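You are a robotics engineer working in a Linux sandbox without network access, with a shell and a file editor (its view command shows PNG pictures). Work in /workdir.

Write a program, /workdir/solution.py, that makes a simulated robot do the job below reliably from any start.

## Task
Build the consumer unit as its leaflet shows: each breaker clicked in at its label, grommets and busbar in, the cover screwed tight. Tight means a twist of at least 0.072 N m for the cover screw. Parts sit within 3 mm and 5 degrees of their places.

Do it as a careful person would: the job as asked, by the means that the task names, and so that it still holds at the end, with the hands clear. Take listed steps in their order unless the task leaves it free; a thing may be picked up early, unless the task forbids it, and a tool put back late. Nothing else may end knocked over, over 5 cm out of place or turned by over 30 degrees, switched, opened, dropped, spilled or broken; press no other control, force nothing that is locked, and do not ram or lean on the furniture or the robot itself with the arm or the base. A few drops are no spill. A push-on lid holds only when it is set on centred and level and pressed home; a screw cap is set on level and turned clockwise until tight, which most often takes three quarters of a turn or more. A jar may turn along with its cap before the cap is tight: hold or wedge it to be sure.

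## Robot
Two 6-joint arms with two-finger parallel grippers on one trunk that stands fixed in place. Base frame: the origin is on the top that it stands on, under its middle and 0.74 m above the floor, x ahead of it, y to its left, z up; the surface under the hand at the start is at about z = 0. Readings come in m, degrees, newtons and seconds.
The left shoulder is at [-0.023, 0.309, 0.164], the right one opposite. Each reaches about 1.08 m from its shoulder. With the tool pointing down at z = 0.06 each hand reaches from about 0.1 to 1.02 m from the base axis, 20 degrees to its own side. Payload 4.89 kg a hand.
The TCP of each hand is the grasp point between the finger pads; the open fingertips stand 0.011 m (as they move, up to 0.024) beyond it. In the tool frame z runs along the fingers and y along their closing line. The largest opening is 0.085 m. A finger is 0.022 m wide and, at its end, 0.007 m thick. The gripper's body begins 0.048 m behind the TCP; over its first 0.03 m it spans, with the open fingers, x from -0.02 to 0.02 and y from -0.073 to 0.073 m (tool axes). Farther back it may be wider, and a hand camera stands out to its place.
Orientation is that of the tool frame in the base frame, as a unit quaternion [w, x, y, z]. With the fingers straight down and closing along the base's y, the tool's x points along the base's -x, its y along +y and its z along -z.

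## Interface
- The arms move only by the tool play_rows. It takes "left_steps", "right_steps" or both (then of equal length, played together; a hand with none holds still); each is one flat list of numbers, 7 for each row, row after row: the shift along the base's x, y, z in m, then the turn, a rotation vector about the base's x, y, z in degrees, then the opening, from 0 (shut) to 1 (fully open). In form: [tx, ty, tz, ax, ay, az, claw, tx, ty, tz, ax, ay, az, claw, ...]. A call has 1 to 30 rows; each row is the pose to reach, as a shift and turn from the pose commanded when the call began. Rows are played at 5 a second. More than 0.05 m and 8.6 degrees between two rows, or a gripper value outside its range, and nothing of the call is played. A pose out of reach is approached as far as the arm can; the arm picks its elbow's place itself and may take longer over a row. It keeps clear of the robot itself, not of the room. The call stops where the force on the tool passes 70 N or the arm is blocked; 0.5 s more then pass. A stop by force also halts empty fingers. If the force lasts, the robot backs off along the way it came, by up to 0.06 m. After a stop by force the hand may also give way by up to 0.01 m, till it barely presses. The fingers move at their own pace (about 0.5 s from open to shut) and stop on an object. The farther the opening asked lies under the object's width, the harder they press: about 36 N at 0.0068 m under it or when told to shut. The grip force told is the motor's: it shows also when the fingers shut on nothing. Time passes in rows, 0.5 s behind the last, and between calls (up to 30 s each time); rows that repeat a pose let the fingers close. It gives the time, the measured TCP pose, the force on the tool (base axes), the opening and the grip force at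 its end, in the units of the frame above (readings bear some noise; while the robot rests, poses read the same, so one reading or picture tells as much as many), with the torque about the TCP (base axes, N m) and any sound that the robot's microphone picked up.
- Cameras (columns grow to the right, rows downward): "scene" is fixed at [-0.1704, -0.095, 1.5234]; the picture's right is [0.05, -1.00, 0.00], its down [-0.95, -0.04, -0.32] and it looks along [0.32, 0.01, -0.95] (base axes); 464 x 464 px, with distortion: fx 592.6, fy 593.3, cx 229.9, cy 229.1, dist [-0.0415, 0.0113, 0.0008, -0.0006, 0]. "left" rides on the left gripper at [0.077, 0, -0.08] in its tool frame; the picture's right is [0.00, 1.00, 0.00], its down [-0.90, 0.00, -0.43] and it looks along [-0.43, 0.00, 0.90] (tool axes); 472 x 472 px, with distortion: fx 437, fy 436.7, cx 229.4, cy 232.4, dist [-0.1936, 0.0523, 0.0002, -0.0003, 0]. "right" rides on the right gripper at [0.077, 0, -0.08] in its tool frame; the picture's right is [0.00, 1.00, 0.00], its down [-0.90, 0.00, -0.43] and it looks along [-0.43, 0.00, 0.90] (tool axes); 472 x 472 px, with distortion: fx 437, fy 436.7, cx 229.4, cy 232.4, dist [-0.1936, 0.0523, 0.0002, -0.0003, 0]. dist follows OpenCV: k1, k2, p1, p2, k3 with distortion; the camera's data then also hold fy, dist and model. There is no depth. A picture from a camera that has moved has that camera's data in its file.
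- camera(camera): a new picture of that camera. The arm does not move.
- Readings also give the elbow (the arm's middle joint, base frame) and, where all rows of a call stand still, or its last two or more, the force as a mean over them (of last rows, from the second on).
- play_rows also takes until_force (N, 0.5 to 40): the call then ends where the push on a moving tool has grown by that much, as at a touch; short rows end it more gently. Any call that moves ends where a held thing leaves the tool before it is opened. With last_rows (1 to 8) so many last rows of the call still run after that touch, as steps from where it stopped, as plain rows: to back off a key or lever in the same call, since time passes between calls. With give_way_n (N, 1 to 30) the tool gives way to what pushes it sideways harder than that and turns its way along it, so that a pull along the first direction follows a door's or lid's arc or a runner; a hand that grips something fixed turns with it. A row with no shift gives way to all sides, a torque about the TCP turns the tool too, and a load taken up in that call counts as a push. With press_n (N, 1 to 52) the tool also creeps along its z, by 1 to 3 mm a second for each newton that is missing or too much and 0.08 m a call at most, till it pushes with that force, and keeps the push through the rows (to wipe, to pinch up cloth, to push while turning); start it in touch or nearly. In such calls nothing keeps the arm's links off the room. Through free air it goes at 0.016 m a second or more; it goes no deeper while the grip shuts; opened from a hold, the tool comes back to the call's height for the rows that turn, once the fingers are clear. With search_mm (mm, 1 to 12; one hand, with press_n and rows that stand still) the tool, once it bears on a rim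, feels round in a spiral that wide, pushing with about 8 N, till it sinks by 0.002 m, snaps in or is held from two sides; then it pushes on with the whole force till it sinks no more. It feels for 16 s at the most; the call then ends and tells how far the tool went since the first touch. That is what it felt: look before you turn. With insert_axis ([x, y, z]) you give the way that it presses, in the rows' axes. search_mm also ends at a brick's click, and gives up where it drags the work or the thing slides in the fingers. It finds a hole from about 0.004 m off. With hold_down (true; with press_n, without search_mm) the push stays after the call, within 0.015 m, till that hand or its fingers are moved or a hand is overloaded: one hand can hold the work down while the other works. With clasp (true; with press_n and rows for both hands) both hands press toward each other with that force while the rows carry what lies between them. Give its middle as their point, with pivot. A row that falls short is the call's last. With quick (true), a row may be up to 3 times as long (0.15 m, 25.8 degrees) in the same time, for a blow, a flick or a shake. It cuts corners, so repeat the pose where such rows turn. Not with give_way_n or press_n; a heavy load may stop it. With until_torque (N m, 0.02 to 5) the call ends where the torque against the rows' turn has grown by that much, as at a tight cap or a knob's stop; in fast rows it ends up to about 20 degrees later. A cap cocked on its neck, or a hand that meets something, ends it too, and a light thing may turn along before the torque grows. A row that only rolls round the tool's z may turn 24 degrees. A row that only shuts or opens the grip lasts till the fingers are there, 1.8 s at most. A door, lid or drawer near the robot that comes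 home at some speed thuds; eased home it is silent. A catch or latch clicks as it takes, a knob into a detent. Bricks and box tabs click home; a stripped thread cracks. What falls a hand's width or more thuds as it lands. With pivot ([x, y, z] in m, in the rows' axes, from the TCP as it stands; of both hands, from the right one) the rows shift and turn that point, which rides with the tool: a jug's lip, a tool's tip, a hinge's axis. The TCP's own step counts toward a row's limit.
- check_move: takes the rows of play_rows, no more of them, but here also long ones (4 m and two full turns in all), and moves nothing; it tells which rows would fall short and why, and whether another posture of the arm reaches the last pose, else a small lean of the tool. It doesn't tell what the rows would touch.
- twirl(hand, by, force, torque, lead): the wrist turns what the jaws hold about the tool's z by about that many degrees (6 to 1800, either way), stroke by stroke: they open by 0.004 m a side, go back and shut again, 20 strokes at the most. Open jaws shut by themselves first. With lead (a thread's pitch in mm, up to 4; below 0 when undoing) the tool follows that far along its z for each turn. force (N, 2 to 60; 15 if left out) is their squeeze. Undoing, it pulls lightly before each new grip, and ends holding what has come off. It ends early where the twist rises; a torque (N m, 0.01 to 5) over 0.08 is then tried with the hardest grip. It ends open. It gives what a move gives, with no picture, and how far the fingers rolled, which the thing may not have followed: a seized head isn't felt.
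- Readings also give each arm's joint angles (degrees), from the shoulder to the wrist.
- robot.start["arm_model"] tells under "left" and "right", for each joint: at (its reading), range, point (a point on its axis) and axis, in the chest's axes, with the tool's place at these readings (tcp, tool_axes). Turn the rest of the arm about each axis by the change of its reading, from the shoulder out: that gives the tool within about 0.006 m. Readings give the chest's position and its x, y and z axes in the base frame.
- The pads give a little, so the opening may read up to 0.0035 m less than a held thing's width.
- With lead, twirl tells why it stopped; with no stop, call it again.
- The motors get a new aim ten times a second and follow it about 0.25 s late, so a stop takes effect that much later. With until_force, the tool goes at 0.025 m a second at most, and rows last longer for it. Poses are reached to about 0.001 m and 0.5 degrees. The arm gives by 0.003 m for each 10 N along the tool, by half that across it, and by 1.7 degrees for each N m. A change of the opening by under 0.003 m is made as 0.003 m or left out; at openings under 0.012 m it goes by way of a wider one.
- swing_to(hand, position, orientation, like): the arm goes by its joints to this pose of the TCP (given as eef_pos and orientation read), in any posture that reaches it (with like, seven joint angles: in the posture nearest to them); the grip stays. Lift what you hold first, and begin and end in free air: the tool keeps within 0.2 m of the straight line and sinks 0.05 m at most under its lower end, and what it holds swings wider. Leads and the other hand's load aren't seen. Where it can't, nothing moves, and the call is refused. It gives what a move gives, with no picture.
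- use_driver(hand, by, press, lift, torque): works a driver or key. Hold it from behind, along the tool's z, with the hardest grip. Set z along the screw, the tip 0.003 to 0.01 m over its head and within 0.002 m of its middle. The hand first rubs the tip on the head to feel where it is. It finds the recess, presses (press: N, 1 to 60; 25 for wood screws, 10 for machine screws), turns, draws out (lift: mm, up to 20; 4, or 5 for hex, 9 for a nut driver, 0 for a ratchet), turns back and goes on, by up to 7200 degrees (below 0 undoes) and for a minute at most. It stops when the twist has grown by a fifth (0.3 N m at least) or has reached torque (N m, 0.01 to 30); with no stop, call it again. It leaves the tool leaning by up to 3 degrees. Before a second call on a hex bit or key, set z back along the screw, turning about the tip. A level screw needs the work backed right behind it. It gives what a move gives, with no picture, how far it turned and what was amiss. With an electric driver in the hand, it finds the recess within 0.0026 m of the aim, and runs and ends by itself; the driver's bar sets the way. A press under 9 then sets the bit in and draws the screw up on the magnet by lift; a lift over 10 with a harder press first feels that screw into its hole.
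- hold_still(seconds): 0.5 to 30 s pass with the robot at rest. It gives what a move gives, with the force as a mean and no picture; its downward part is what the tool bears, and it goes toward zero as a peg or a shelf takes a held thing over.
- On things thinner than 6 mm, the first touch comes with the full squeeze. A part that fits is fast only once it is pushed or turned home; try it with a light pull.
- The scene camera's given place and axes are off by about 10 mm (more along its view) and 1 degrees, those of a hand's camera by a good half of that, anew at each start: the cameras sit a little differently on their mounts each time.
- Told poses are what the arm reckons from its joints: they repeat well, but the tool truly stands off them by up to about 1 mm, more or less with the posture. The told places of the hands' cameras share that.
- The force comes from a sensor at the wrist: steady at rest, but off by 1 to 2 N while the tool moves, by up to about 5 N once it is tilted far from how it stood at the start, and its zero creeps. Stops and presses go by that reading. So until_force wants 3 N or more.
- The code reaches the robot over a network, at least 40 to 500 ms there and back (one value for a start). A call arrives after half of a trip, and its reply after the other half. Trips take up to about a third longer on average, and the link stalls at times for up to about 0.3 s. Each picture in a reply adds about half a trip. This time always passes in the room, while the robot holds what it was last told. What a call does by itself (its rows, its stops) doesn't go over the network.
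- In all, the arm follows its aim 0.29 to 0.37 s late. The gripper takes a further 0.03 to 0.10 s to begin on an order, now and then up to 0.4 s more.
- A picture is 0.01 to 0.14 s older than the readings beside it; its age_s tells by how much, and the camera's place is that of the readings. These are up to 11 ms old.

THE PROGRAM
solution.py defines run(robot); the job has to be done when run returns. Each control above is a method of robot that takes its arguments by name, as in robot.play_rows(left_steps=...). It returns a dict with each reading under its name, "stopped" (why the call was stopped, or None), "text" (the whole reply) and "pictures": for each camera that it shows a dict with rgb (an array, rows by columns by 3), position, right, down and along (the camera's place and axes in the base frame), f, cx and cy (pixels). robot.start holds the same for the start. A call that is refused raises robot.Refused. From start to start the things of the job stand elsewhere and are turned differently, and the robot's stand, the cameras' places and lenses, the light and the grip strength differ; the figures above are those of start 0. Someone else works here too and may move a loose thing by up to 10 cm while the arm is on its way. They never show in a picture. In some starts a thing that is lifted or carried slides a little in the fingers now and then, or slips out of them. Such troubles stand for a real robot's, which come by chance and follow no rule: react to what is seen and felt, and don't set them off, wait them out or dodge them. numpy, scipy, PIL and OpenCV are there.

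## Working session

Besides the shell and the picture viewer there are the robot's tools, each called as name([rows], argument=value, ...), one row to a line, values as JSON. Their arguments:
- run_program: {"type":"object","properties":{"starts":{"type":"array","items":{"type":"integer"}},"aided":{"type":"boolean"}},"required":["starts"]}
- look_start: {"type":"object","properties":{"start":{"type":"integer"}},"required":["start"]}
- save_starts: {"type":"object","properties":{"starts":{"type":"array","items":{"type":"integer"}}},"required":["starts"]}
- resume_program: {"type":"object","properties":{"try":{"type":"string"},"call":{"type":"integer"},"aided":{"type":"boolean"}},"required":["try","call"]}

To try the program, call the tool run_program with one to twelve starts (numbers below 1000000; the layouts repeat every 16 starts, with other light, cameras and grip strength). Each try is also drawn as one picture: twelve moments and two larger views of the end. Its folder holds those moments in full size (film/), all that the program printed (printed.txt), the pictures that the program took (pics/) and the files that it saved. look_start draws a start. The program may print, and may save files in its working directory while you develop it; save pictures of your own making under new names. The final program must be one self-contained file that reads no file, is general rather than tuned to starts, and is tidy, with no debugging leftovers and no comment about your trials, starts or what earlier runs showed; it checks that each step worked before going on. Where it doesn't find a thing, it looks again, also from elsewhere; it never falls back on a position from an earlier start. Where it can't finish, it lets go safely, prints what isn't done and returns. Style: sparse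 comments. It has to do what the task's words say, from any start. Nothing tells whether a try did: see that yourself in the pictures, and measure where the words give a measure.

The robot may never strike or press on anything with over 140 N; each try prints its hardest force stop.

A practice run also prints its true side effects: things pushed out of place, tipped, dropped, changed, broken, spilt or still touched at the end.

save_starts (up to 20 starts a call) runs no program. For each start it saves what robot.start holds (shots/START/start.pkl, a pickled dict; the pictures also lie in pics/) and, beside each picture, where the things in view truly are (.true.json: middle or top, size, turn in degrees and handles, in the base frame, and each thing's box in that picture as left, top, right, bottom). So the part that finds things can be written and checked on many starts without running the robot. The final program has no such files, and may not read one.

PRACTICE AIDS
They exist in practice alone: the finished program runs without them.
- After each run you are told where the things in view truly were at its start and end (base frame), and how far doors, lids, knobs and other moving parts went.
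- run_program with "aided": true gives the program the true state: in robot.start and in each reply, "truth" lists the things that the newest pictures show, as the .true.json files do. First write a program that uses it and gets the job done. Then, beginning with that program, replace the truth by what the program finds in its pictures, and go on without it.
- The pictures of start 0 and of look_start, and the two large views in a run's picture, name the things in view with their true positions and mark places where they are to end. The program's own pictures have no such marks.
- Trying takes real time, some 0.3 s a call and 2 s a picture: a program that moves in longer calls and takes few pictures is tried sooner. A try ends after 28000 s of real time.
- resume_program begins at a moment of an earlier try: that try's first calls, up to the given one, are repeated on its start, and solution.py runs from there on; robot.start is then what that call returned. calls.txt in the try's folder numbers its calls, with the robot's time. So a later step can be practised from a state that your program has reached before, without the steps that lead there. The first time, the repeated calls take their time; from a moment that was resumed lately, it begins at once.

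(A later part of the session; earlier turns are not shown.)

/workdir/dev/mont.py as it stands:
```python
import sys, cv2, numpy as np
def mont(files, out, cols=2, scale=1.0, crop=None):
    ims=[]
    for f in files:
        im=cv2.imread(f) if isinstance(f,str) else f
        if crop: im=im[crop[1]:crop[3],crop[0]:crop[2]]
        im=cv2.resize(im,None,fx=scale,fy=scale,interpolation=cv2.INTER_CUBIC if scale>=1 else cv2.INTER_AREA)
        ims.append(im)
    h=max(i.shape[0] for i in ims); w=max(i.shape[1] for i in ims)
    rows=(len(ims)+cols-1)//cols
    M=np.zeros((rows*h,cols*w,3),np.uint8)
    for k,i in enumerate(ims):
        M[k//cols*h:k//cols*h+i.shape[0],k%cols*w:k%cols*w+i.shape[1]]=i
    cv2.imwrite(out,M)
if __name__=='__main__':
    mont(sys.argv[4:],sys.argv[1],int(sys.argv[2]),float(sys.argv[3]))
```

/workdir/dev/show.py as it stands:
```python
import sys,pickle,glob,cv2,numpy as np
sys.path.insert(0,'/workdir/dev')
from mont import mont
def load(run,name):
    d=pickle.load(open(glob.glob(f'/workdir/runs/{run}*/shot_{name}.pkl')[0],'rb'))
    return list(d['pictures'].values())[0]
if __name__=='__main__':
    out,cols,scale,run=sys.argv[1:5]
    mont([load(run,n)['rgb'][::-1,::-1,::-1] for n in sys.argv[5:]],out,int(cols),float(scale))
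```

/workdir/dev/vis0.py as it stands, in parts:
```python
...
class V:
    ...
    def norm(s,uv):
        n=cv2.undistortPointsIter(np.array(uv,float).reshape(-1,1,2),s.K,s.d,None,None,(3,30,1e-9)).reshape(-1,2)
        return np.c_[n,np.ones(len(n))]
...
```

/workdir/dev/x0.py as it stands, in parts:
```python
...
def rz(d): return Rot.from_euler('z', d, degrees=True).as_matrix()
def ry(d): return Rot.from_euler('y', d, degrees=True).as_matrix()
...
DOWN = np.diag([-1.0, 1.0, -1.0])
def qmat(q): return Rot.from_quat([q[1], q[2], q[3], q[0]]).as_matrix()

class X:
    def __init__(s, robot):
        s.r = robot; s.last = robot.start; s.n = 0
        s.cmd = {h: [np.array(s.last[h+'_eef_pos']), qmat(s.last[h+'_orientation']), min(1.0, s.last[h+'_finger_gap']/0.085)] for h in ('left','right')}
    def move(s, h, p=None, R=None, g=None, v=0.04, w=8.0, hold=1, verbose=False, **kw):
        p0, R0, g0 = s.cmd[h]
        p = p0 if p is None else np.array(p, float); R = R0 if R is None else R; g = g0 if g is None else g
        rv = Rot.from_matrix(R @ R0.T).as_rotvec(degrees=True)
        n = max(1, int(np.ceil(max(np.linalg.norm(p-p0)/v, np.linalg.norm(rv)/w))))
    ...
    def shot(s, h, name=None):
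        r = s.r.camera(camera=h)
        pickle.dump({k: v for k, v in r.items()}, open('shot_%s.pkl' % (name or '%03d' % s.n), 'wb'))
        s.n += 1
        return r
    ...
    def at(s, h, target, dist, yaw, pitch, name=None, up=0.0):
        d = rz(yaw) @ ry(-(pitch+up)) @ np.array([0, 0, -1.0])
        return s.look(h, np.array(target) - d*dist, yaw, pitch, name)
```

View /workdir/v/a.png

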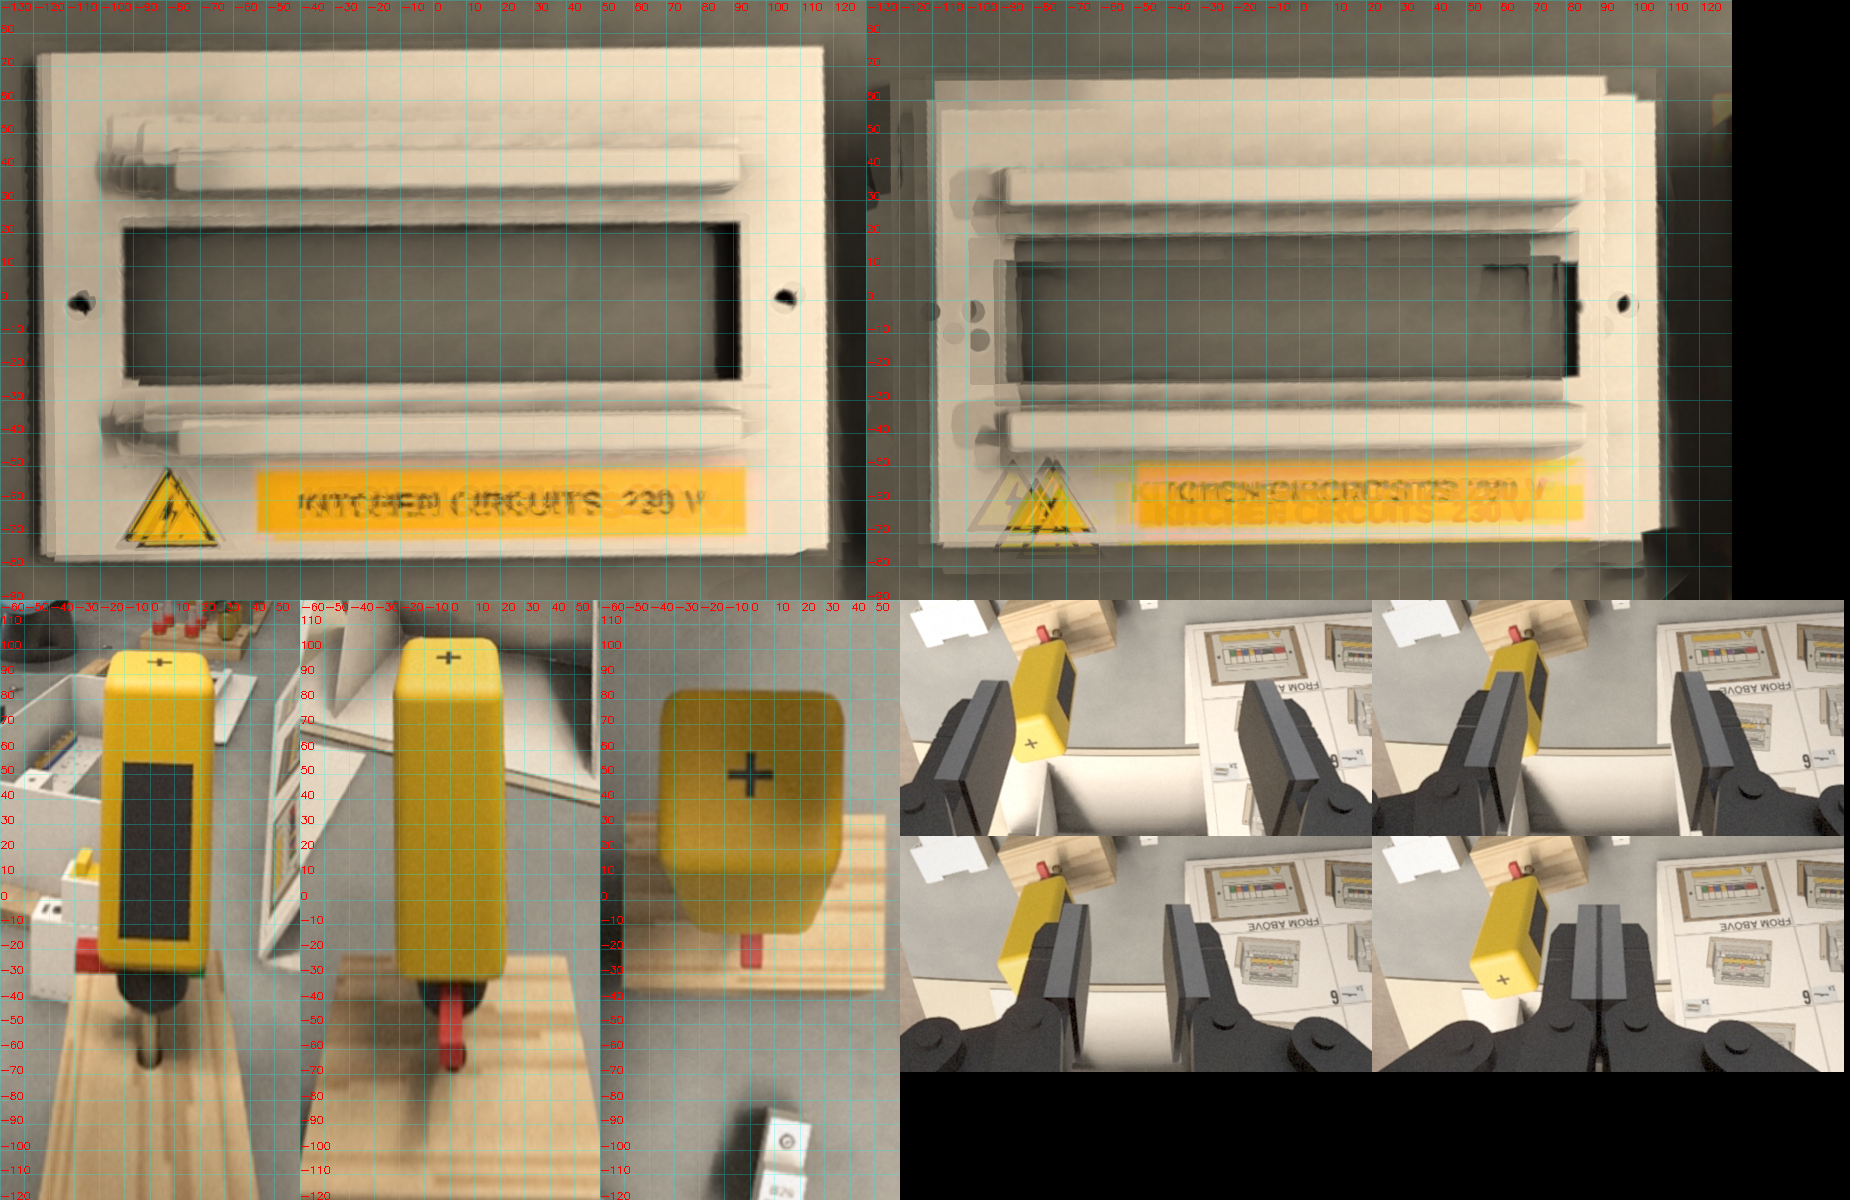

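```bash
cd /workdir; python3 - <<'E'
import pickle,numpy as np
for s in range(16):
    d=pickle.load(open(f'shots/{s}/start.pkl','rb'))
    o=[]
    for h in ('left','right'):
        m=d['arm_model'][h]; P=np.array(m['point'])
        q=d[h+'_orientation']
        from scipy.spatial.transform import Rotation as Rot
        R=Rot.from_quat(q[1:]+q[:1]).as_matrix(); p=d['pictures'][h]
        o+=[P[0],np.round(np.linalg.norm(np.array(m['tcp'])-P[6]),4),np.round(R.T@(p['position']-d[h+'_eef_pos']),4),np.round(R.T@p['along'],3)[0],p['cx'],p['dist'][0]]
    print(s,*o,d['pictures']['scene']['position'])
E
cat > dev/e1.py <<'E'
def run(robot):
    x = X(robot)
    x.move('left', [0.3, 0.15, 0.3], DOWN)
    def chk(h, p, R=None, n=10):
        p0, R0 = np.array(x.last[h+'_eef_pos']), qmat(x.last[h+'_orientation'])
        R = R0 if R is None else R
        rv = Rot.from_matrix(R @ R0.T).as_rotvec(degrees=True)
        rows = [list((np.array(p)-p0)*(i+1)/n) + list(rv*(i+1)/n) + [1.0] for i in range(n)]
        r = robot.check_move(**{h+'_steps': [float(v) for r in rows for v in r]})
        print('CHECK', h, p, r['text'], {k: v for k, v in r.items() if k not in ('text', 'pictures')})
    chk('left', [0.0, 0.0, 0.05])
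    chk('left', [0.0, 0.0, 0.3])
    chk('left', [0.2, 0.15, -0.05])
    chk('left', [0.2, 0.1, 0.1])
    chk('left', [0.15, -0.3, 0.06])
    chk('right', [0.2, -0.33, 0.06])
    chk('right', [1.2, -0.33, 0.06])
    x.move('left', [0.25, 0.1, 0.3], rz(-90)@DOWN)
    x.at('left', [0, 0, 0.1], 0.35, -150, 55, 'Lmast0')
    x.at('left', [0, 0, 0.15], 0.35, -110, 65, 'Lmast1')
    x.at('left', [0.06, -0.42, 0.1], 0.5, -110, 60, 'Lbase0')
    x.move('right', [0.35, -0.25, 0.3], rz(90)@DOWN)
    x.move('right', [0.35, -0.18, 0.25], rz(0)@DOWN)
    x.move('left', [0.35, 0.15, 0.32], rz(-90)@DOWN)
    x.at('left', [0.33, -0.18, 0.31], 0.32, -90, 85, 'Lhand0')
    x.move('right', [0.35, -0.18, 0.25], rz(-90)@DOWN)
    x.shot('left', 'Lhand1')
    x.move('right', g=0.1, hold=3)
    x.shot('left', 'Lhand2')
    x.move('right', [0.35, -0.42, 0.35], DOWN)
    x.move('left', [0.3, 0.15, 0.3], rz(-90)@DOWN)
    for k,(yaw,pitch) in enumerate([(-90,0),(-90,40),(-135,40)]):
        x.at('left', [0.16, 0.23, 0.0], 0.16, yaw, pitch, 'Lscrew%d'%k)
    x.move('left', [0.3, 0.15, 0.2], rz(-90)@DOWN)
    for R, g in ((DOWN, 0.1), (DOWN, 0.5), (DOWN, 1.0), (ry(20)@DOWN, 0.1), (ry(45)@DOWN, 0.1)):
        x.move('left', [0.125, 0.185, 0.045], rz(-90)@R, g=g, hold=3)
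        print(x.last['left_eef_pos'], x.last['left_ft_force'])
        r = x.move('left', [0.125, 0.185, 0.005], v=0.002, until_force=4)
        print(r['text'].split('right_eef')[0], r['text'].split('chest axes')[-1])
        r = robot.hold_still(seconds=0.5); print(r['left_eef_pos'], r['left_ft_force'])
        x.move('left', [0.125, 0.185, 0.045])
E
cat dev/x0.py dev/e1.py > solution.py
```

```text
0 [0.06 0.42 0.  ] 0.142 [ 0.0782  0.0005 -0.0792] -0.431 229.4 -0.1936 [ 0.06 -0.42  0.  ] 0.1421 [ 0.0771  0.0002 -0.0792] -0.43 229.4 -0.1936 [-0.1704 -0.095   1.5234]
1 [0.06 0.42 0.  ] 0.1421 [ 0.0769 -0.0007 -0.0797] -0.43 229.4 -0.1936 [ 0.06 -0.42  0.  ] 0.142 [ 0.0769  0.0001 -0.0792] -0.431 229.4 -0.1936 [0.1011 0.8525 0.5049]
2 [0.06 0.42 0.  ] 0.1421 [ 0.0778  0.0004 -0.0799] -0.43 229.4 -0.1936 [ 0.06 -0.42  0.  ] 0.1421 [ 0.0772  0.     -0.0795] -0.432 229.4 -0.1936 [-0.0798  0.0714  1.0603]
3 [0.06 0.42 0.  ] 0.1421 [ 0.0761 -0.0009 -0.0777] -0.431 229.4 -0.1936 [ 0.06 -0.42  0.  ] 0.1421 [ 0.0768 -0.0002 -0.0791] -0.431 229.4 -0.1936 [-0.0063 -0.1978  1.1096]
4 [0.06 0.42 0.  ] 0.1421 [ 0.0768  0.0007 -0.0793] -0.433 229.4 -0.1936 [ 0.06 -0.42  0.  ] 0.142 [ 0.0767  0.     -0.0795] -0.433 229.4 -0.1936 [-0.3948 -0.9649  0.93  ]
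5 [0.06 0.42 0.  ] 0.1421 [ 0.078   0.0001 -0.0794] -0.43 229.4 -0.1936 [ 0.06 -0.42  0.  ] 0.1421 [ 0.077   0.0003 -0.0793] -0.431 229.4 -0.1936 [-6.0000e-04 -1.0190e-01  1.1671e+00]
6 [0.06 0.42 0.  ] 0.1421 [ 0.0762 -0.0003 -0.0798] -0.429 229.4 -0.1936 [ 0.06 -0.42  0.  ] 0.1421 [ 0.077  -0.0002 -0.0796] -0.429 229.4 -0.1936 [0.0161 0.8436 0.6993]
7 [0.06 0.42 0.  ] 0.1421 [ 0.0781  0.0005 -0.0795] -0.431 229.4 -0.1936 [ 0.06 -0.42  0.  ] 0.1421 [ 0.0769  0.0003 -0.0795] -0.431 229.4 -0.1936 [0.0643 0.7741 0.7553]
8 [0.06 0.42 0.  ] 0.1421 [ 0.078   0.0012 -0.0797] -0.43 229.4 -0.1936 [ 0.06 -0.42  0.  ] 0.1421 [ 0.0769  0.     -0.0794] -0.431 229.4 -0.1936 [0.1154 0.7869 0.6309]
9 [0.06 0.42 0.  ] 0.142 [ 0.0757 -0.0005 -0.0799] -0.429 229.4 -0.1936 [ 0.06 -0.42  0.  ] 0.142 [ 0.0768 -0.0004 -0.0794] -0.429 229.4 -0.1936 [0.0613 0.8949 0.5084]
10 [0.06 0.42 0.  ] 0.1421 [ 0.0763 -0.0007 -0.0797] -0.431 229.4 -0.1936 [ 0.06 -0.42  0.  ] 0.142 [ 0.077  -0.0002 -0.0792] -0.431 229.4 -0.1936 [-0.1202 -0.0356  1.0848]
11 [0.06 0.42 0.  ] 0.142 [ 0.0763 -0.0001 -0.0795] -0.432 229.4 -0.1936 [ 0.06 -0.42  0.  ] 0.1421 [ 0.0768  0.0001 -0.0796] -0.431 229.4 -0.1936 [0.0057 0.8275 0.7216]
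12 [0.06 0.42 0.  ] 0.142 [ 0.0769  0.0009 -0.0796] -0.43 229.4 -0.1936 [ 0.06 -0.42  0.  ] 0.1421 [ 0.0767  0.0002 -0.0796] -0.431 229.4 -0.1936 [-0.0337  0.7699  0.6749]
13 [0.06 0.42 0.  ] 0.142 [ 0.0779  0.0011 -0.0794] -0.43 229.4 -0.1936 [ 0.06 -0.42  0.  ] 0.1421 [ 0.0769  0.0001 -0.0792] -0.43 229.4 -0.1936 [0.0454 0.8377 0.5612]
14 [0.06 0.42 0.  ] 0.142 [ 0.0779 -0.0003 -0.0794] -0.43 229.4 -0.1936 [ 0.06 -0.42  0.  ] 0.1421 [ 0.0769  0.0002 -0.0794] -0.43 229.4 -0.1936 [-0.1993 -0.3744  1.2744]
15 [0.06 0.42 0.  ] 0.1421 [ 0.0776  0.0002 -0.0796] -0.429 229.4 -0.1936 [ 0.06 -0.42  0.  ] 0.142 [ 0.0766 -0.     -0.0795] -0.429 229.4 -0.1936 [-0.2355 -0.3778  0.9186]
```

run_program(starts=[0])

```text
start 0: the program ran to its end; ended at 101 s after 53 calls; force stops 0; side effects: none; picture: runs/005_start0/film.png
truly, at the start (base frame, m): comb busbar middle [0.121, 0.03, 0.014], turned 97.0 degrees; cable grommet middle [0.248, 0.208, 0.015], turned -46.0 degrees; cable grommet middle [0.084, 0.134, 0.015], turned -62.0 degrees; cable grommet middle [0.175, 0.102, 0.015], turned 36.0 degrees; consumer unit cover middle [0.376, 0.268, 0.013], turned -92.0 degrees; main switch middle [0.485, -0.407, 0.018], turned 166.0 degrees; earth leakage breaker middle [0.183, -0.152, 0.018], turned 86.0 degrees; oven breaker middle [0.184, -0.325, 0.041], turned -94.0 degrees; hob breaker middle [0.436, -0.18, 0.041], turned -83.0 degrees; socket breaker middle [0.371, -0.32, 0.041], turned -82.0 degrees; fan breaker middle [0.188, -0.236, 0.041], turned -96.0 degrees; lighting breaker middle [0.303, -0.24, 0.041], turned -104.0 degrees; blanking piece middle [0.235, -0.376, 0.036], turned -106.0 degrees; electric cross screwdriver middle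 [0.492, -0.271, 0.159], turned -72.0 degrees; consumer unit leaflet middle [0.6, 0.086, 0.133], turned -86.0 degrees; way bar (green end pushed in: it drives in; red: o middle [0.488, -0.273, 0.108], slid to 0.005 (shut -0.005, open 0.005)
truly, at the end (base frame, m): comb busbar middle [0.121, 0.03, 0.014], turned 97.0 degrees; cable grommet middle [0.248, 0.208, 0.015], turned -46.0 degrees; cable grommet middle [0.084, 0.134, 0.015], turned -62.0 degrees; consumer unit cover middle [0.376, 0.268, 0.013], turned -92.0 degrees; main switch middle [0.485, -0.407, 0.018], turned 166.0 degrees; earth leakage breaker middle [0.183, -0.152, 0.018], turned 86.0 degrees; oven breaker middle [0.184, -0.325, 0.041], turned -94.0 degrees; hob breaker middle [0.436, -0.18, 0.041], turned -83.0 degrees; socket breaker middle [0.371, -0.32, 0.041], turned -82.0 degrees; fan breaker middle [0.188, -0.236, 0.041], turned -96.0 degrees; lighting breaker middle [0.303, -0.24, 0.041], turned -104.0 degrees; blanking piece middle [0.235, -0.376, 0.036], turned -106.0 degrees; cover screw middle [0.131, 0.235, 0.003], turned 109.0 degrees; electric cross screwdriver middle [0.492, -0.271, 0.159], turned -72.0 degrees; way bar (green end pushed in: it drives in; red: o middle [0.488, -0.273, 0.108], slid to 0.005 (shut -0.005, open 0.005); electric cross screwdriver shaft middle [0.493, -0.271, 0.055], turned to 0.0 degrees (shut 0.0, open 360.0)
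truly, parts that move: way bar (green end pushed in: it drives in; red: o slides from -5 (shut) to 5 (open) mm: 5 at the start, 5 to 5 on the way, 5 at the end; electric cross screwdriver shaft turns from 0 (shut) to 360 (open) degrees: 0 at the start, 0 to 0 on the way, 0 at the end
0.0003  0.0003  0.0304]
clock: 67.7
left_eef_pos: [0.1247, 0.1853, 0.0354]
left_orientation: [0.001, 0.71, 0.704, 0.0]
left_ft_force: [0.1, 0.1, 0.8]
left_moment: [-0.01, 0.04, 0.01]
left_finger_gap: 0.0423
left_gripper_force: 0.0
left_joint angles: [41.2, -24.9, 0.0, 158.9, 134.1, 90.0, -49.3]
left_elbow: [-0.0789, 0.5329, 0.5491]
left hand out of reach, approached as far as the arm can: row 7 (row 7: the arm would meet the robot's body; short by 0.005 m and 0.0 degrees)
 : [[1.0, 0.0, 0.0], [0.0, 1.0, 0.0], [0.0, 0.0, 1.0]]
[0.1247, 0.1853, 0.0354] [0.3, -0.2, 0.7]
off left [0.125 0.185 0.045] [-0.0009  0.0007  0.0306]
off left [0.125 0.185 0.045] [-0.0008  0.0006  0.0306]
[0.1242, 0.1856, 0.0756] [0.3, 0.2, -0.3]
off left [0.125 0.185 0.005] [-1.00e-04 -1.00e-04  3.11e-02]
clock: 77.6
left_eef_pos: [0.1249, 0.1849, 0.0361]
left_orientation: [0.001, 0.71, 0.704, 0.0]
left_ft_force: [0.1, -0.2, 1.0]
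left_moment: [0.05, 0.02, 0.03]
left_finger_gap: 0.0851
left_gripper_force: 0.1
left_joint angles: [41.2, -25.1, 0.0, 158.9, 133.9, 90.0, -49.3]
left_elbow: [-0.0799, 0.533, 0.549]
 : [[1.0, 0.0, 0.0], [0.0, 1.0, 0.0], [0.0, 0.0, 1.0]]
[0.1248, 0.1849, 0.0361] [-0.1, -0.2, 0.8]
off left [0.125 0.185 0.045] [-0.0004  0.0005  0.0303]
off left [0.125 0.185 0.045] [-2.00e-04 -1.00e-04  3.07e-02]
[0.1248, 0.1849, 0.0757] [-0.9, 0.5, 1.0]
off left [0.125 0.185 0.005] [0.0002 0.0002 0.0305]
clock: 87.6
left_eef_pos: [0.1252, 0.1852, 0.0355]
left_orientation: [-0.122, 0.698, 0.694, 0.124]
left_ft_force: [-0.8, -0.1, 1.1]
left_moment: [-0.05, -0.09, -0.04]
left_finger_gap: 0.0085
left_gripper_force: 0.1
left_joint angles: [54.1, -8.2, 0.0, 146.7, 122.2, 101.7, -34.5]
left_elbow: [0.0189, 0.4649, 0.585]
 : [[1.0, 0.0, 0.0], [0.0, 1.0, 0.0], [0.0, 0.0, 1.0]]
[0.1252, 0.1852, 0.0355] [-0.8, 0.2, 1.0]
off left [0.125 0.185 0.045] [-0.0001  0.0005  0.0309]
off left [0.125 0.185 0.045] [-0.0003  0.0002  0.0308]
[0.1247, 0.1852, 0.0758] [-1.5, 0.5, 1.1]
off left [0.125 0.185 0.005] [-2.00e-04 -1.00e-04  3.08e-02]
clock: 97.8
left_eef_pos: [0.1248, 0.1849, 0.0358]
left_orientation: [-0.271, 0.655, 0.652, 0.268]
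left_ft_force: [-1.6, 0.5, 1.5]
left_moment: [-0.18, -0.16, -0.19]
left_finger_gap: 0.0085
left_gripper_force: 0.1
left_joint angles: [61.8, 9.8, 0.0, 132.3, 100.9, 109.4, -21.2]
left_elbow: [0.088, 0.3531, 0.583]
 : [[1.0, 0.0, 0.0], [0.0, 1.0, 0.0], [0.0, 0.0, 1.0]]
[0.1248, 0.1848, 0.0358] [-1.7, 0.8, 1.6]
off left [0.125 0.185 0.045] [-2.00e-04  1.00e-04  3.07e-02]
```

```bash
cd /workdir; head -14 runs/005_start0/printed.txt | cut -c1-700; python3 dev/show.py v/a.png 3 1.2 005 Lmast0 Lmast1 Lbase0 Lhand0 Lhand1 Lhand2 Lscrew0 Lscrew1 Lscrew2
```

```text
CHECK left [0.0, 0.0, 0.05] left hand would fall short: row 8, 9, 10 (row 8: the arm would meet the robot's body; short by 0.008 m and 0.0 degrees; no clear posture reaches the last pose from here) {'stopped': None, 'left hand would fall short': "row 8, 9, 10 (row 8: the arm would meet the robot's body; short by 0.008 m and 0.0 degrees; no clear posture reaches the last pose from here)"}
CHECK left [0.0, 0.0, 0.3] left hand would fall short: row 9, 10 (row 9: the arm would meet the robot's body; short by 0.014 m and 0.0 degrees; no clear posture reaches the last pose from here; it does with the tool turned by [-30.0, 0.0, 0.0] degrees about the base axes) {'stopped': None, 'left hand would fall short': "row 9, 10 (row 9: the arm would meet the robot's body; short by 0.014 m and 0.0 degrees; no clear posture reaches the last pose from here; it does with the tool turned by [-30.0, 0.0, 0.0] degrees about the base axes)"}
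CHECK left [0.2, 0.15, -0.05] every row is in reach {'stopped': None, 'every row is in reach': ''}
CHECK left [0.2, 0.1, 0.1] every row is in reach {'stopped': None, 'every row is in reach': ''}
CHECK left [0.15, -0.3, 0.06] left hand would fall short: row 8, 9, 10 (row 8: the arm would meet the other arm; short by 0.049 m and 0.0 degrees; no clear posture reaches the last pose from here) {'stopped': None, 'left hand would fall short': 'row 8, 9, 10 (row 8: the arm would meet the other arm; short by 0.049 m and 0.0 degrees; no clear posture reaches the last pose from here)'}
CHECK right [0.2, -0.33, 0.06] right hand would fall short: row 8, 9, 10 (row 8: the arm would meet the robot's body; short by 0.02 m and 0.0 degrees; no clear posture reaches the last pose from here; it does with the tool turned by [-30.0, 0.0, 0.0] degrees about the base axes) {'stopped': None, 'right hand would fall short': "row 8, 9, 10 (row 8: the arm would meet the robot's body; short by 0.02 m and 0.0 degrees; no clear posture reaches the last pose from here; it does with the tool turned by [-30.0, 0.0, 0.0] degrees about the base axes)"}
CHECK right [1.2, -0.33, 0.06] right hand would fall short: row 8, 9, 10 (row 8: joint 3 at its end (1 is at the shoulder); short by 0.088 m and 0.0 degrees; no clear posture reaches the last pose from here) {'stopped': None, 'right hand would fall short': 'row 8, 9, 10 (row 8: joint 3 at its end (1 is at the shoulder); short by 0.088 m and 0.0 degrees; no clear posture reaches the last pose from here)'}
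off left [0.07076615 0.19442839 0.28516445] [ 0.01123385 -0.01452839 -0.00266445]
off left [ 0.17089746 -0.11531173  0.32768319] [ 0.01100254 -0.01418827 -0.00248319]
off left [0.35 0.15 0.32] [ 0.0109 -0.0143 -0.0023]
off left [0.33       0.03077152 0.36363221] [ 0.0113     -0.01447152 -0.00223221]
off left [0.3  0.15 0.3 ] [ 0.0114 -0.0146 -0.0025]
off left [0.16       0.19494182 0.05464382] [ 0.0113     -0.01444182 -0.00204382]
off left [0.16       0.23826825 0.06439456] [ 0.0113     -0.02256825 -0.00419456]
```

View /workdir/v/a.png

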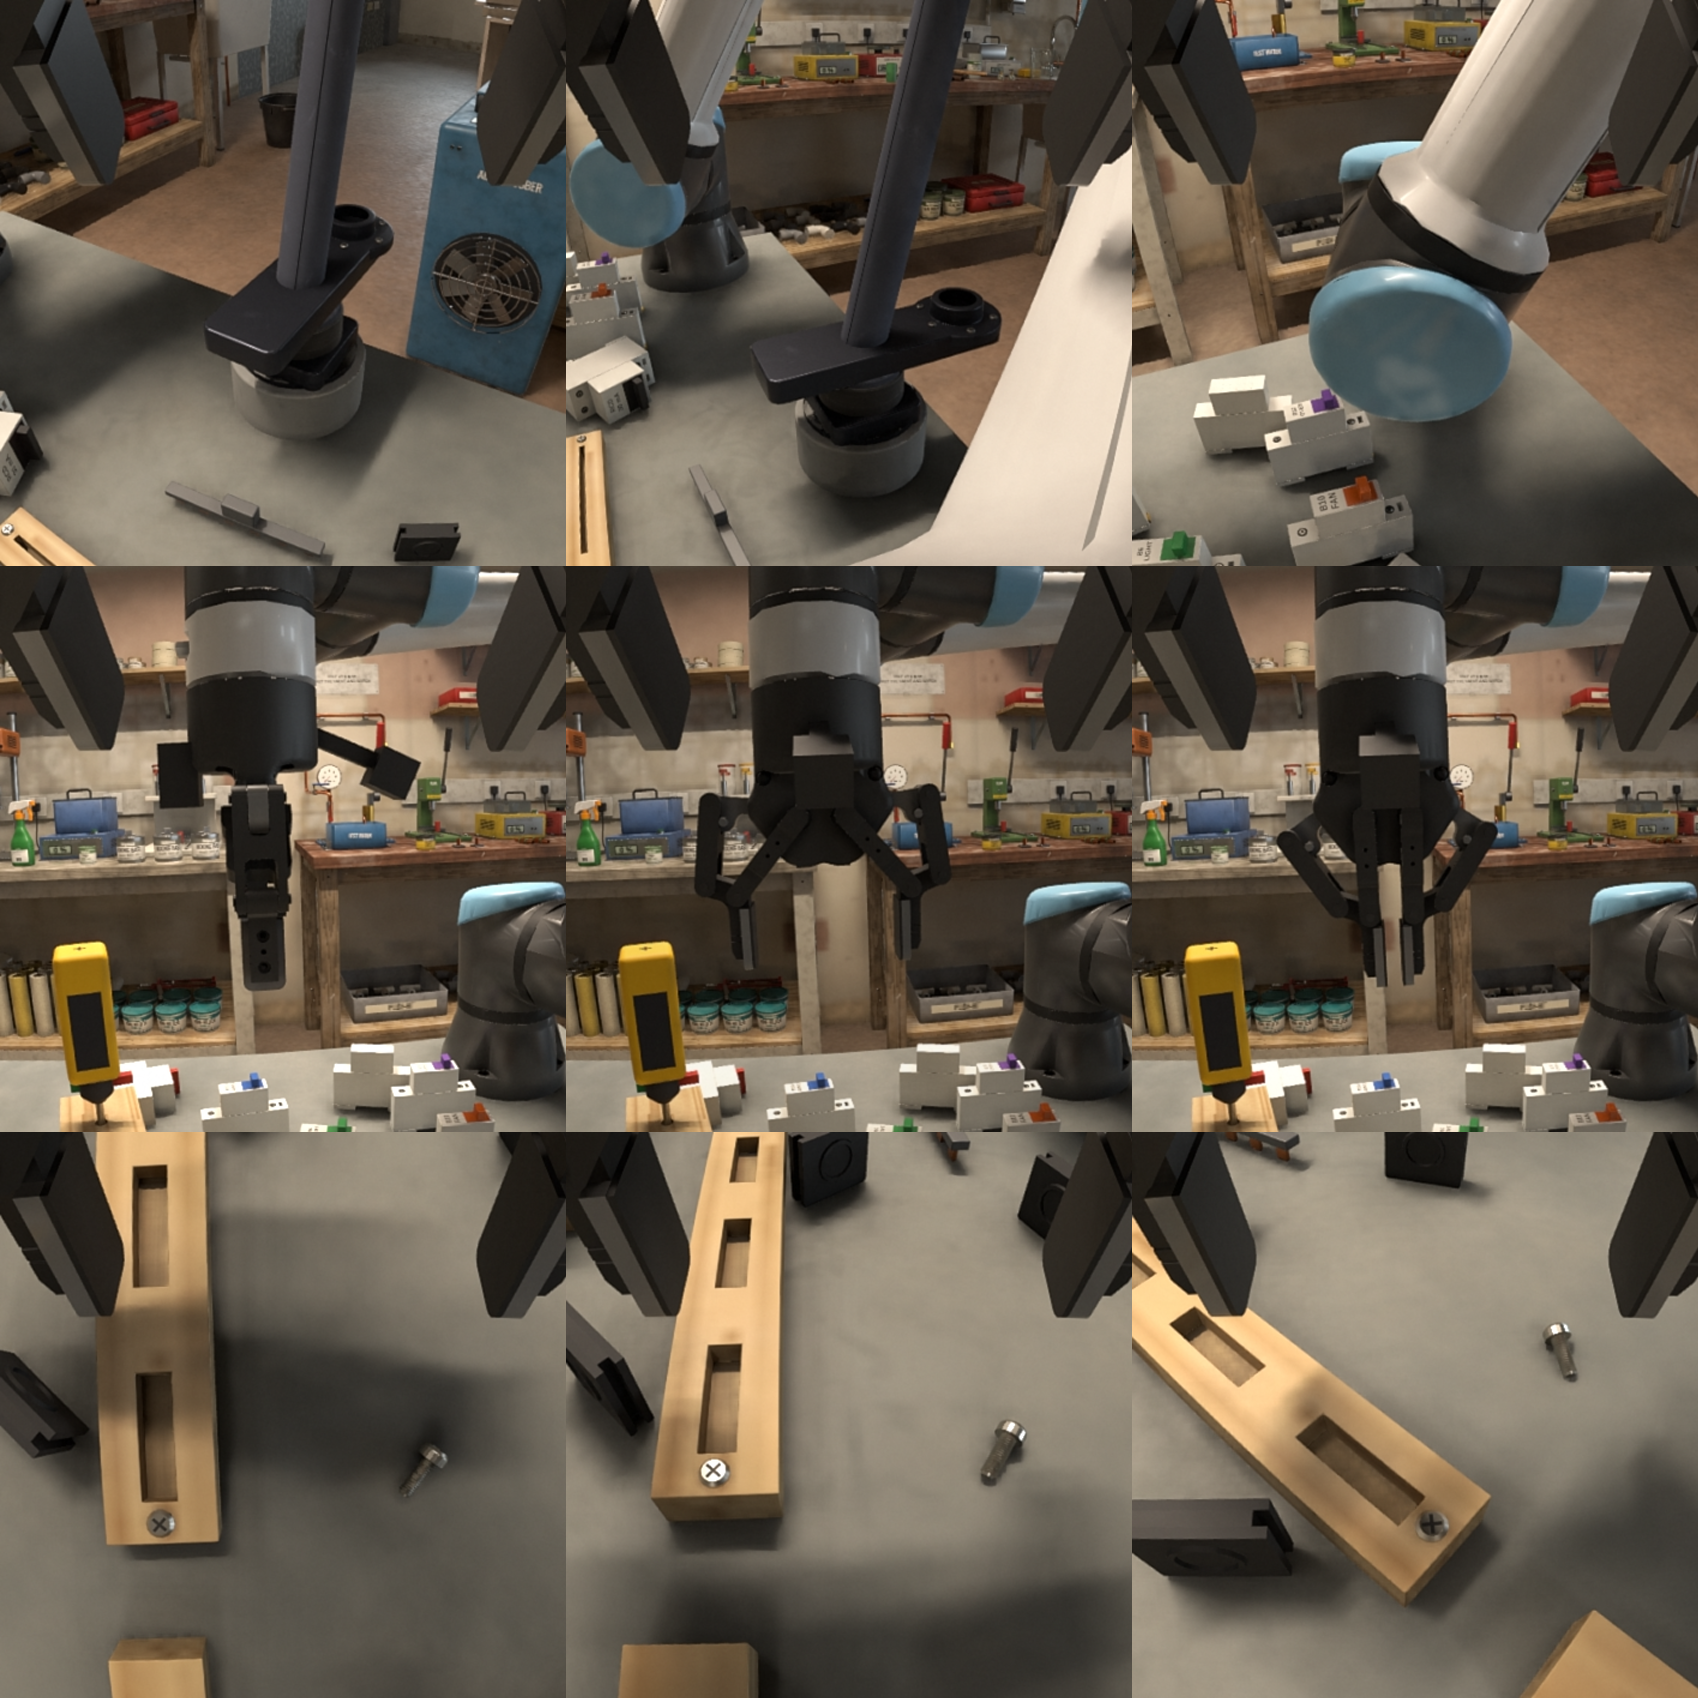

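```bash
mkdir -p /workdir/src; cd /workdir; cat > src/a_geom.py <<'E'
import itertools
import math

import cv2
import numpy as np
from scipy.spatial.transform import Rotation

MM = 0.001
X, Y, Z = np.eye(3)
DOWN = np.diag([-1.0, 1.0, -1.0])
HANDS = ("left", "right")


# ---------------------------------------------------------------- geometry

def rx(deg):
    c, s = math.cos(math.radians(deg)), math.sin(math.radians(deg))
    return np.array([[1, 0, 0], [0, c, -s], [0, s, c]])


def ry(deg):
    c, s = math.cos(math.radians(deg)), math.sin(math.radians(deg))
    return np.array([[c, 0, s], [0, 1, 0], [-s, 0, c]])


def rz(deg):
    c, s = math.cos(math.radians(deg)), math.sin(math.radians(deg))
    return np.array([[c, -s, 0], [s, c, 0], [0, 0, 1]])


def pose(p=(0, 0, 0), R=None):
    T = np.eye(4)
    T[:3, 3] = p
    if R is not None:
        T[:3, :3] = R
    return T


def shift(x=0.0, y=0.0, z=0.0):
    return pose((x, y, z))


def turn(R):
    return pose(R=R)


def inv(T):
    return pose(-T[:3, :3].T @ T[:3, 3], T[:3, :3].T)


def carry(T, points):
    return np.asarray(points) @ T[:3, :3].T + T[:3, 3]


def from_rotvec(v):
    return cv2.Rodrigues(np.asarray(v, float))[0]


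def rotvec(R):
    return Rotation.from_matrix(R).as_rotvec()


def apart(A, B):
    """Distance (m) and angle (degrees) between two poses."""
    cos = (np.trace(A[:3, :3].T @ B[:3, :3]) - 1) / 2
    return float(np.linalg.norm(A[:3, 3] - B[:3, 3])), math.degrees(math.acos(min(1, max(-1, cos))))


def blend(A, B, t):
    v = rotvec(B[:3, :3] @ A[:3, :3].T)
    return pose(A[:3, 3] + t * (B[:3, 3] - A[:3, 3]), from_rotvec(t * v) @ A[:3, :3])


def line(A, B, step=0.02, angle=6.0):
    d, a = apart(A, B)
    n = max(1, math.ceil(max(d / step, a / angle)))
    return [blend(A, B, (k + 1) / n) for k in range(n)]


def unit(v):
    v = np.asarray(v, float)
    return v / np.maximum(np.linalg.norm(v, axis=-1, keepdims=True), 1e-12)


def wrap(deg):
    return (deg + 180) % 360 - 180


def heading(v):
    return math.degrees(math.atan2(v[1], v[0]))


def segment_gaps(a0, a1, b0, b1):
    """Distances between the segments a0-a1 and b0-b1, pair by pair."""
    u, v, w = a1 - a0, b1 - b0, a0 - b0
    a, b, c = (u * u).sum(-1) + 1e-12, (u * v).sum(-1), (v * v).sum(-1) + 1e-12
    d, e = (u * w).sum(-1), (v * w).sum(-1)
    s = np.clip((b * e - c * d) / (a * c - b * b + 1e-14), 0, 1)
    t = np.clip((b * s + e) / c, 0, 1)
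    s = np.clip((b * t - d) / a, 0, 1)
    return np.linalg.norm(w + s[..., None] * u - t[..., None] * v, axis=-1)


# ---------------------------------------------------------------- the arms

UPPER, FORE, SIDE, WRIST, HAND, SHOULDER_Z = 0.425, 0.392, 0.134, 0.1, 0.242, 0.164
FULL_GAP = 0.085


def tip_reach(gap):
    """How far the fingertips stand beyond the TCP at this opening."""
    return math.sqrt(0.0567 ** 2 - (gap / 2 - 0.0055) ** 2) - 0.032


class Chain:
    """Kinematics of one arm; the right one is the left one mirrored."""

    def __init__(self, model, chest):
        self.base = (np.array(model["point"][0]) + chest) * [1, 1, 0]
        self.mirror = np.diag([1.0, np.sign(self.base[1]), 1.0])
        self.limits = np.delete(np.array(model["range"]), 2, 0)

    def frames(self, q):
        R1 = rz(-q[0])
        side = -R1[:, 1]
        shoulder = SHOULDER_Z * Z
        elbow = shoulder + UPPER * R1 @ ry(q[1])[:, 2]
        wrist = elbow + FORE * R1 @ ry(q[1] + q[2])[:, 2]
        Rw = R1 @ ry(q[1] + q[2] - q[3])
        R = Rw @ rx(q[4] - 90) @ rz(q[5]) @ DOWN
        tcp = wrist + SIDE * side + WRIST * Rw[:, 0] + HAND * R[:, 2]
        M = self.mirror
        T = pose(M @ tcp + self.base, M @ R @ M)
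        return T, M @ side, M @ shoulder + self.base, M @ elbow + self.base, M @ wrist + self.base, M @ Rw[:, 0]

    def fk(self, q):
        return self.frames(q)[0]

    def ik(self, T, flipped=False, margin=3.0):
        M = self.mirror
        R = M @ T[:3, :3] @ M
        w = M @ (T[:3, 3] - self.base) - HAND * R[:, 2]
        r = math.hypot(w[0], w[1])
        if r < SIDE + 0.004:
            return None
        q1 = wrap(-heading(w) - math.degrees(math.asin(SIDE / r)))
        Q = rz(q1) @ R @ DOWN
        lean = -math.degrees(math.asin(min(1, max(-1, Q[1, 2]))))
        pitch, roll = math.degrees(math.atan2(Q[0, 2], Q[2, 2])), math.degrees(math.atan2(Q[1, 0], Q[1, 1]))
        if flipped:
            lean, pitch, roll = 180 - lean, pitch + 180, roll + 180
        v = rz(q1) @ w - WRIST * ry(pitch)[:, 0] - SHOULDER_Z * Z
        cos = (v[0] ** 2 + v[2] ** 2 - UPPER ** 2 - FORE ** 2) / (2 * UPPER * FORE)
        if abs(cos) >= 1:
            return None
        bend = math.acos(cos)
        q2 = math.degrees(math.atan2(v[0], v[2]) - math.atan2(FORE * math.sin(bend), UPPER + FORE * cos))
        q3 = math.degrees(bend)
        q = np.array([q1, wrap(q2), q3, wrap(q2 + q3 - pitch - 103) + 103, wrap(lean + 90), wrap(roll)])
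        if (q < self.limits[:, 0] + margin).any() or (q > self.limits[:, 1] - margin).any():
            return None
        return q

    def capsules(self, q):
        """Ends and radii of the links, from the base to the hand."""
        T, side, shoulder, elbow, wrist, out = self.frames(q)
        tcp, along = T[:3, 3], T[:3, 2]
        knuckle = wrist + SIDE * side
        links = [
            (self.base, self.base + 0.184 * Z, 0.06),
            (shoulder + 0.038 * side, shoulder + 0.158 * side, 0.06),
            (shoulder + 0.138 * side, shoulder + 0.138 * side + (elbow - shoulder) * 0.94, 0.05),
            (elbow + 0.027 * side, elbow + 0.147 * side, 0.055),
            (elbow + 0.007 * side, wrist + 0.007 * side, 0.038),
            (wrist - 0.013 * side, wrist + 0.127 * side, 0.04),
            (knuckle - 0.01 * out, knuckle + 0.11 * out, 0.04),
            (tcp - 0.262 * along, tcp - 0.182 * along, 0.04),
            (tcp - 0.182 * along, tcp - 0.095 * along, 0.04),
        ]
        return T, np.array([k[0] for k in links]), np.array([k[1] for k in links]), np.array([k[2] for k in links])
E
cat > dev/e1.py <<'E'
import pickle
def run(robot):
    x = XX(robot)
    x.move('left', [0.38, 0.2, 0.3], DOWN)
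    x.move('right', [0.38, -0.45, 0.33], DOWN)
    ch = {h: Chain(robot.start['arm_model'][h], np.array(robot.start['chest position'])) for h in HANDS}
    rng = np.random.default_rng(0)
    out = []
    for k in range(420):
        h = 'left'
        T0 = pose(x.last[h+'_eef_pos'], qmat(x.last[h+'_orientation']))
        if k < 260:
            a = rng.uniform(-100, 30); r = rng.uniform(0.08, 0.22)
            p = ch[h].base + rz(a) @ [r, 0, rng.uniform(0.02, 0.2)]
        elif k < 360:
            p = [rng.uniform(-0.05, 0.1), rng.uniform(-0.12, 0.12), rng.uniform(0.02, 0.25)]
        else:
            p = [rng.uniform(0.05, 0.35), rng.uniform(-0.45, -0.3), rng.uniform(0.02, 0.3)]
        az = rng.uniform(0, 360); tilt = rng.choice([0, 0, 20, 45])
        R = rz(az) @ ry(tilt) @ rz(-az) @ rz(rng.uniform(-130, 130)) @ DOWN
        T1 = pose(p, R)
        Ts = [blend(T0, T1, t) for t in [0.1, 0.2] + list(np.linspace(0.3, 1, 28))]
        rows = [list(T[:3, 3]-T0[:3, 3]) + list(np.degrees(rotvec(T[:3, :3] @ T0[:3, :3].T))) + [1.0] for T in Ts]
        try:
            r = robot.check_move(**{h+'_steps': [float(v) for r in rows for v in r]})
            out.append((Ts, r['text']))
        except robot.Refused as e:
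            out.append((Ts, 'REF ' + str(e)))
    pickle.dump((out, x.last, robot.start), open('probe.pkl', 'wb'))
    x.move('left', [0.3, 0.15, 0.2], rz(-90)@DOWN)
    for R, g in ((DOWN, 0.1), (DOWN, 0.5), (DOWN, 1.0), (ry(20)@DOWN, 0.1), (ry(45)@DOWN, 0.1), (ry(60)@DOWN, 0.1)):
        x.move('left', [0.14, -0.055, 0.15], rz(0)@DOWN, g=g)
        x.move('left', [0.14, -0.055, 0.045], rz(90)@R, g=g, hold=3)
        print(x.last['left_eef_pos'], x.last['left_ft_force'])
        r = x.move('left', [0.14, -0.055, 0.005], v=0.002, until_force=4)
        print(r['text'].split('left_joint')[0], r['text'].split('chest axes')[-1])
        r = robot.hold_still(seconds=0.5); print(r['left_eef_pos'], r['left_ft_force'])
        x.move('left', [0.14, -0.055, 0.045])
E
sed -i 's/^class X:/class XX:/; s/^def r[xyz](d).*//' dev/x0.py
cat src/a_geom.py dev/x0.py dev/e1.py > solution.py
```

```text
(no output)
```

run_program(starts=[2])

```text
start 2: the program ran to its end; ended at 104 s after 453 calls; force stops 0; side effects: none; picture: runs/006_start2/film.png
truly, at the start (base frame, m): comb busbar middle [0.132, 0.036, 0.014], turned 50.0 degrees; cable grommet middle [0.149, 0.242, 0.015], turned -23.0 degrees; cable grommet middle [0.21, 0.16, 0.023], turned -90.0 degrees; cable grommet middle [0.21, 0.1, 0.023], turned -90.0 degrees; consumer unit cover middle [0.361, 0.274, 0.013], turned -97.0 degrees; main switch middle [0.02, -0.166, 0.018], turned 127.0 degrees; earth leakage breaker middle [0.189, -0.136, 0.018], turned 76.0 degrees; oven breaker middle [0.223, -0.306, 0.041], turned -87.0 degrees; hob breaker middle [0.383, -0.212, 0.041], turned -89.0 degrees; socket breaker middle [0.376, -0.358, 0.041], turned -86.0 degrees; fan breaker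 middle [0.261, -0.24, 0.041], turned -82.0 degrees; lighting breaker middle [0.381, -0.29, 0.041], turned -66.0 degrees; blanking piece middle [0.146, -0.256, 0.036], turned -80.0 degrees; electric cross screwdriver middle [0.504, -0.285, 0.159], turned -108.0 degrees; consumer unit leaflet middle [0.579, 0.022, 0.133], turned -90.0 degrees; way bar (green end pushed in: it drives in; red: o middle [0.5, -0.283, 0.108], slid to 0.005 (shut -0.005, open 0.005)
truly, at the end (base frame, m): consumer unit cover middle [0.361, 0.274, 0.013], turned -97.0 degrees; main switch middle [0.02, -0.166, 0.018], turned 127.0 degrees; earth leakage breaker middle [0.189, -0.136, 0.018], turned 76.0 degrees; oven breaker middle [0.223, -0.306, 0.041], turned -87.0 degrees; hob breaker middle [0.383, -0.212, 0.041], turned -89.0 degrees; socket breaker middle [0.376, -0.358, 0.041], turned -86.0 degrees; fan breaker middle [0.261, -0.24, 0.041], turned -82.0 degrees; lighting breaker middle [0.381, -0.29, 0.041], turned -66.0 degrees; blanking piece middle [0.146, -0.256, 0.036], turned -80.0 degrees; cover screw middle [0.152, 0.346, 0.004], turned -137.0 degrees; electric cross screwdriver middle [0.504, -0.285, 0.159], turned -108.0 degrees; way bar (green end pushed in: it drives in; red: o middle [0.5, -0.283, 0.108], slid to 0.005 (shut -0.005, open 0.005); electric cross screwdriver shaft middle [0.505, -0.285, 0.055], turned to 0.0 degrees (shut 0.0, open 360.0); tool block middle [0.505, -0.285, 0.035], turned -108.0 degrees; consumer unit leaflet middle [0.579, 0.022, 0.133], turned -90.0 degrees
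truly, parts that move: way bar (green end pushed in: it drives in; red: o slides from -5 (shut) to 5 (open) mm: 5 at the start, 5 to 5 on the way, 5 at the end; electric cross screwdriver shaft turns from 0 (shut) to 360 (open) degrees: 0 at the start, 0 to 0 on the way, 0 at the end
0.0544, 0.0211]
left_orientation: [0.002, 0.708, -0.706, 0.0]
left_ft_force: [-0.9, -0.6, 1.6]
left_moment: [0.12, -0.08, 0.04]
left_finger_gap: 0.0851
left_gripper_force: 0.4
 : [[1.0, 0.0, 0.0], [0.0, 1.0, 0.0], [0.0, 0.0, 1.0]]
stopped in row 15 (left hand): the force on the tool changed by as much as was asked; the commanded pose now lies on the row's line, as far along as the tool got
[0.1397, -0.0545, 0.0212] [-0.1, -0.2, 1.3]
[0.1398, -0.0548, 0.0445] [0.2, -0.4, 0.9]
STOPPED stopped in row 11 (left hand): the force on the tool changed by as much as was asked; the commanded pose now lies on the row's line, as far along as the tool got
clock: 78.3
left_eef_pos: [0.1403, -0.055, 0.0266]
left_orientation: [-0.121, -0.695, 0.698, -0.124]
left_ft_force: [0.1, -0.3, 1.4]
left_moment: [0.07, 0.04, 0.02]
left_finger_gap: 0.0077
left_gripper_force: 0.0
 : [[1.0, 0.0, 0.0], [0.0, 1.0, 0.0], [0.0, 0.0, 1.0]]
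stopped in row 11 (left hand): the force on the tool changed by as much as was asked; the commanded pose now lies on the row's line, as far along as the tool got
[0.1402, -0.055, 0.0266] [-0.1, -0.3, 1.6]
[0.1397, -0.0546, 0.0447] [0.3, -0.2, 1.3]
STOPPED stopped in row 13 (left hand): the force on the tool changed by as much as was asked; the commanded pose now lies on the row's line, as far along as the tool got
clock: 90.6
left_eef_pos: [0.1399, -0.0544, 0.025]
left_orientation: [0.271, 0.654, -0.653, 0.269]
left_ft_force: [0.4, -0.8, 1.9]
left_moment: [0.14, 0.05, 0.01]
left_finger_gap: 0.0077
left_gripper_force: 0.0
 : [[1.0, 0.0, 0.0], [0.0, 1.0, 0.0], [0.0, 0.0, 1.0]]
stopped in row 13 (left hand): the force on the tool changed by as much as was asked; the commanded pose now lies on the row's line, as far along as the tool got
[0.1398, -0.0544, 0.025] [0.6, -0.6, 1.7]
[0.1398, -0.0554, 0.0451] [-0.2, -0.1, 1.2]
STOPPED stopped in row 7 (left hand): the arm was blocked (forearm on something outside); the commanded pose is now the measured one
clock: 102.3
left_eef_pos: [0.1402, -0.0556, 0.0368]
left_orientation: [-0.351, -0.612, 0.612, -0.358]
left_ft_force: [0.3, -0.4, 1.4]
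left_moment: [0.23, 0.02, 0.03]
left_finger_gap: 0.0077
left_gripper_force: 0.1
 : [[1.0, 0.0, 0.0001], [0.0, 1.0, 0.0001], [-0.0001, -0.0001, 1.0]]
hardest press of base, trunk or arm so far: 74 N
stops so far: 1
stopped in row 7 (left hand): the arm was blocked (forearm on something outside); the commanded pose is now the measured one
[0.1401, -0.0556, 0.0368] [0.1, -0.8, 1.4]
```

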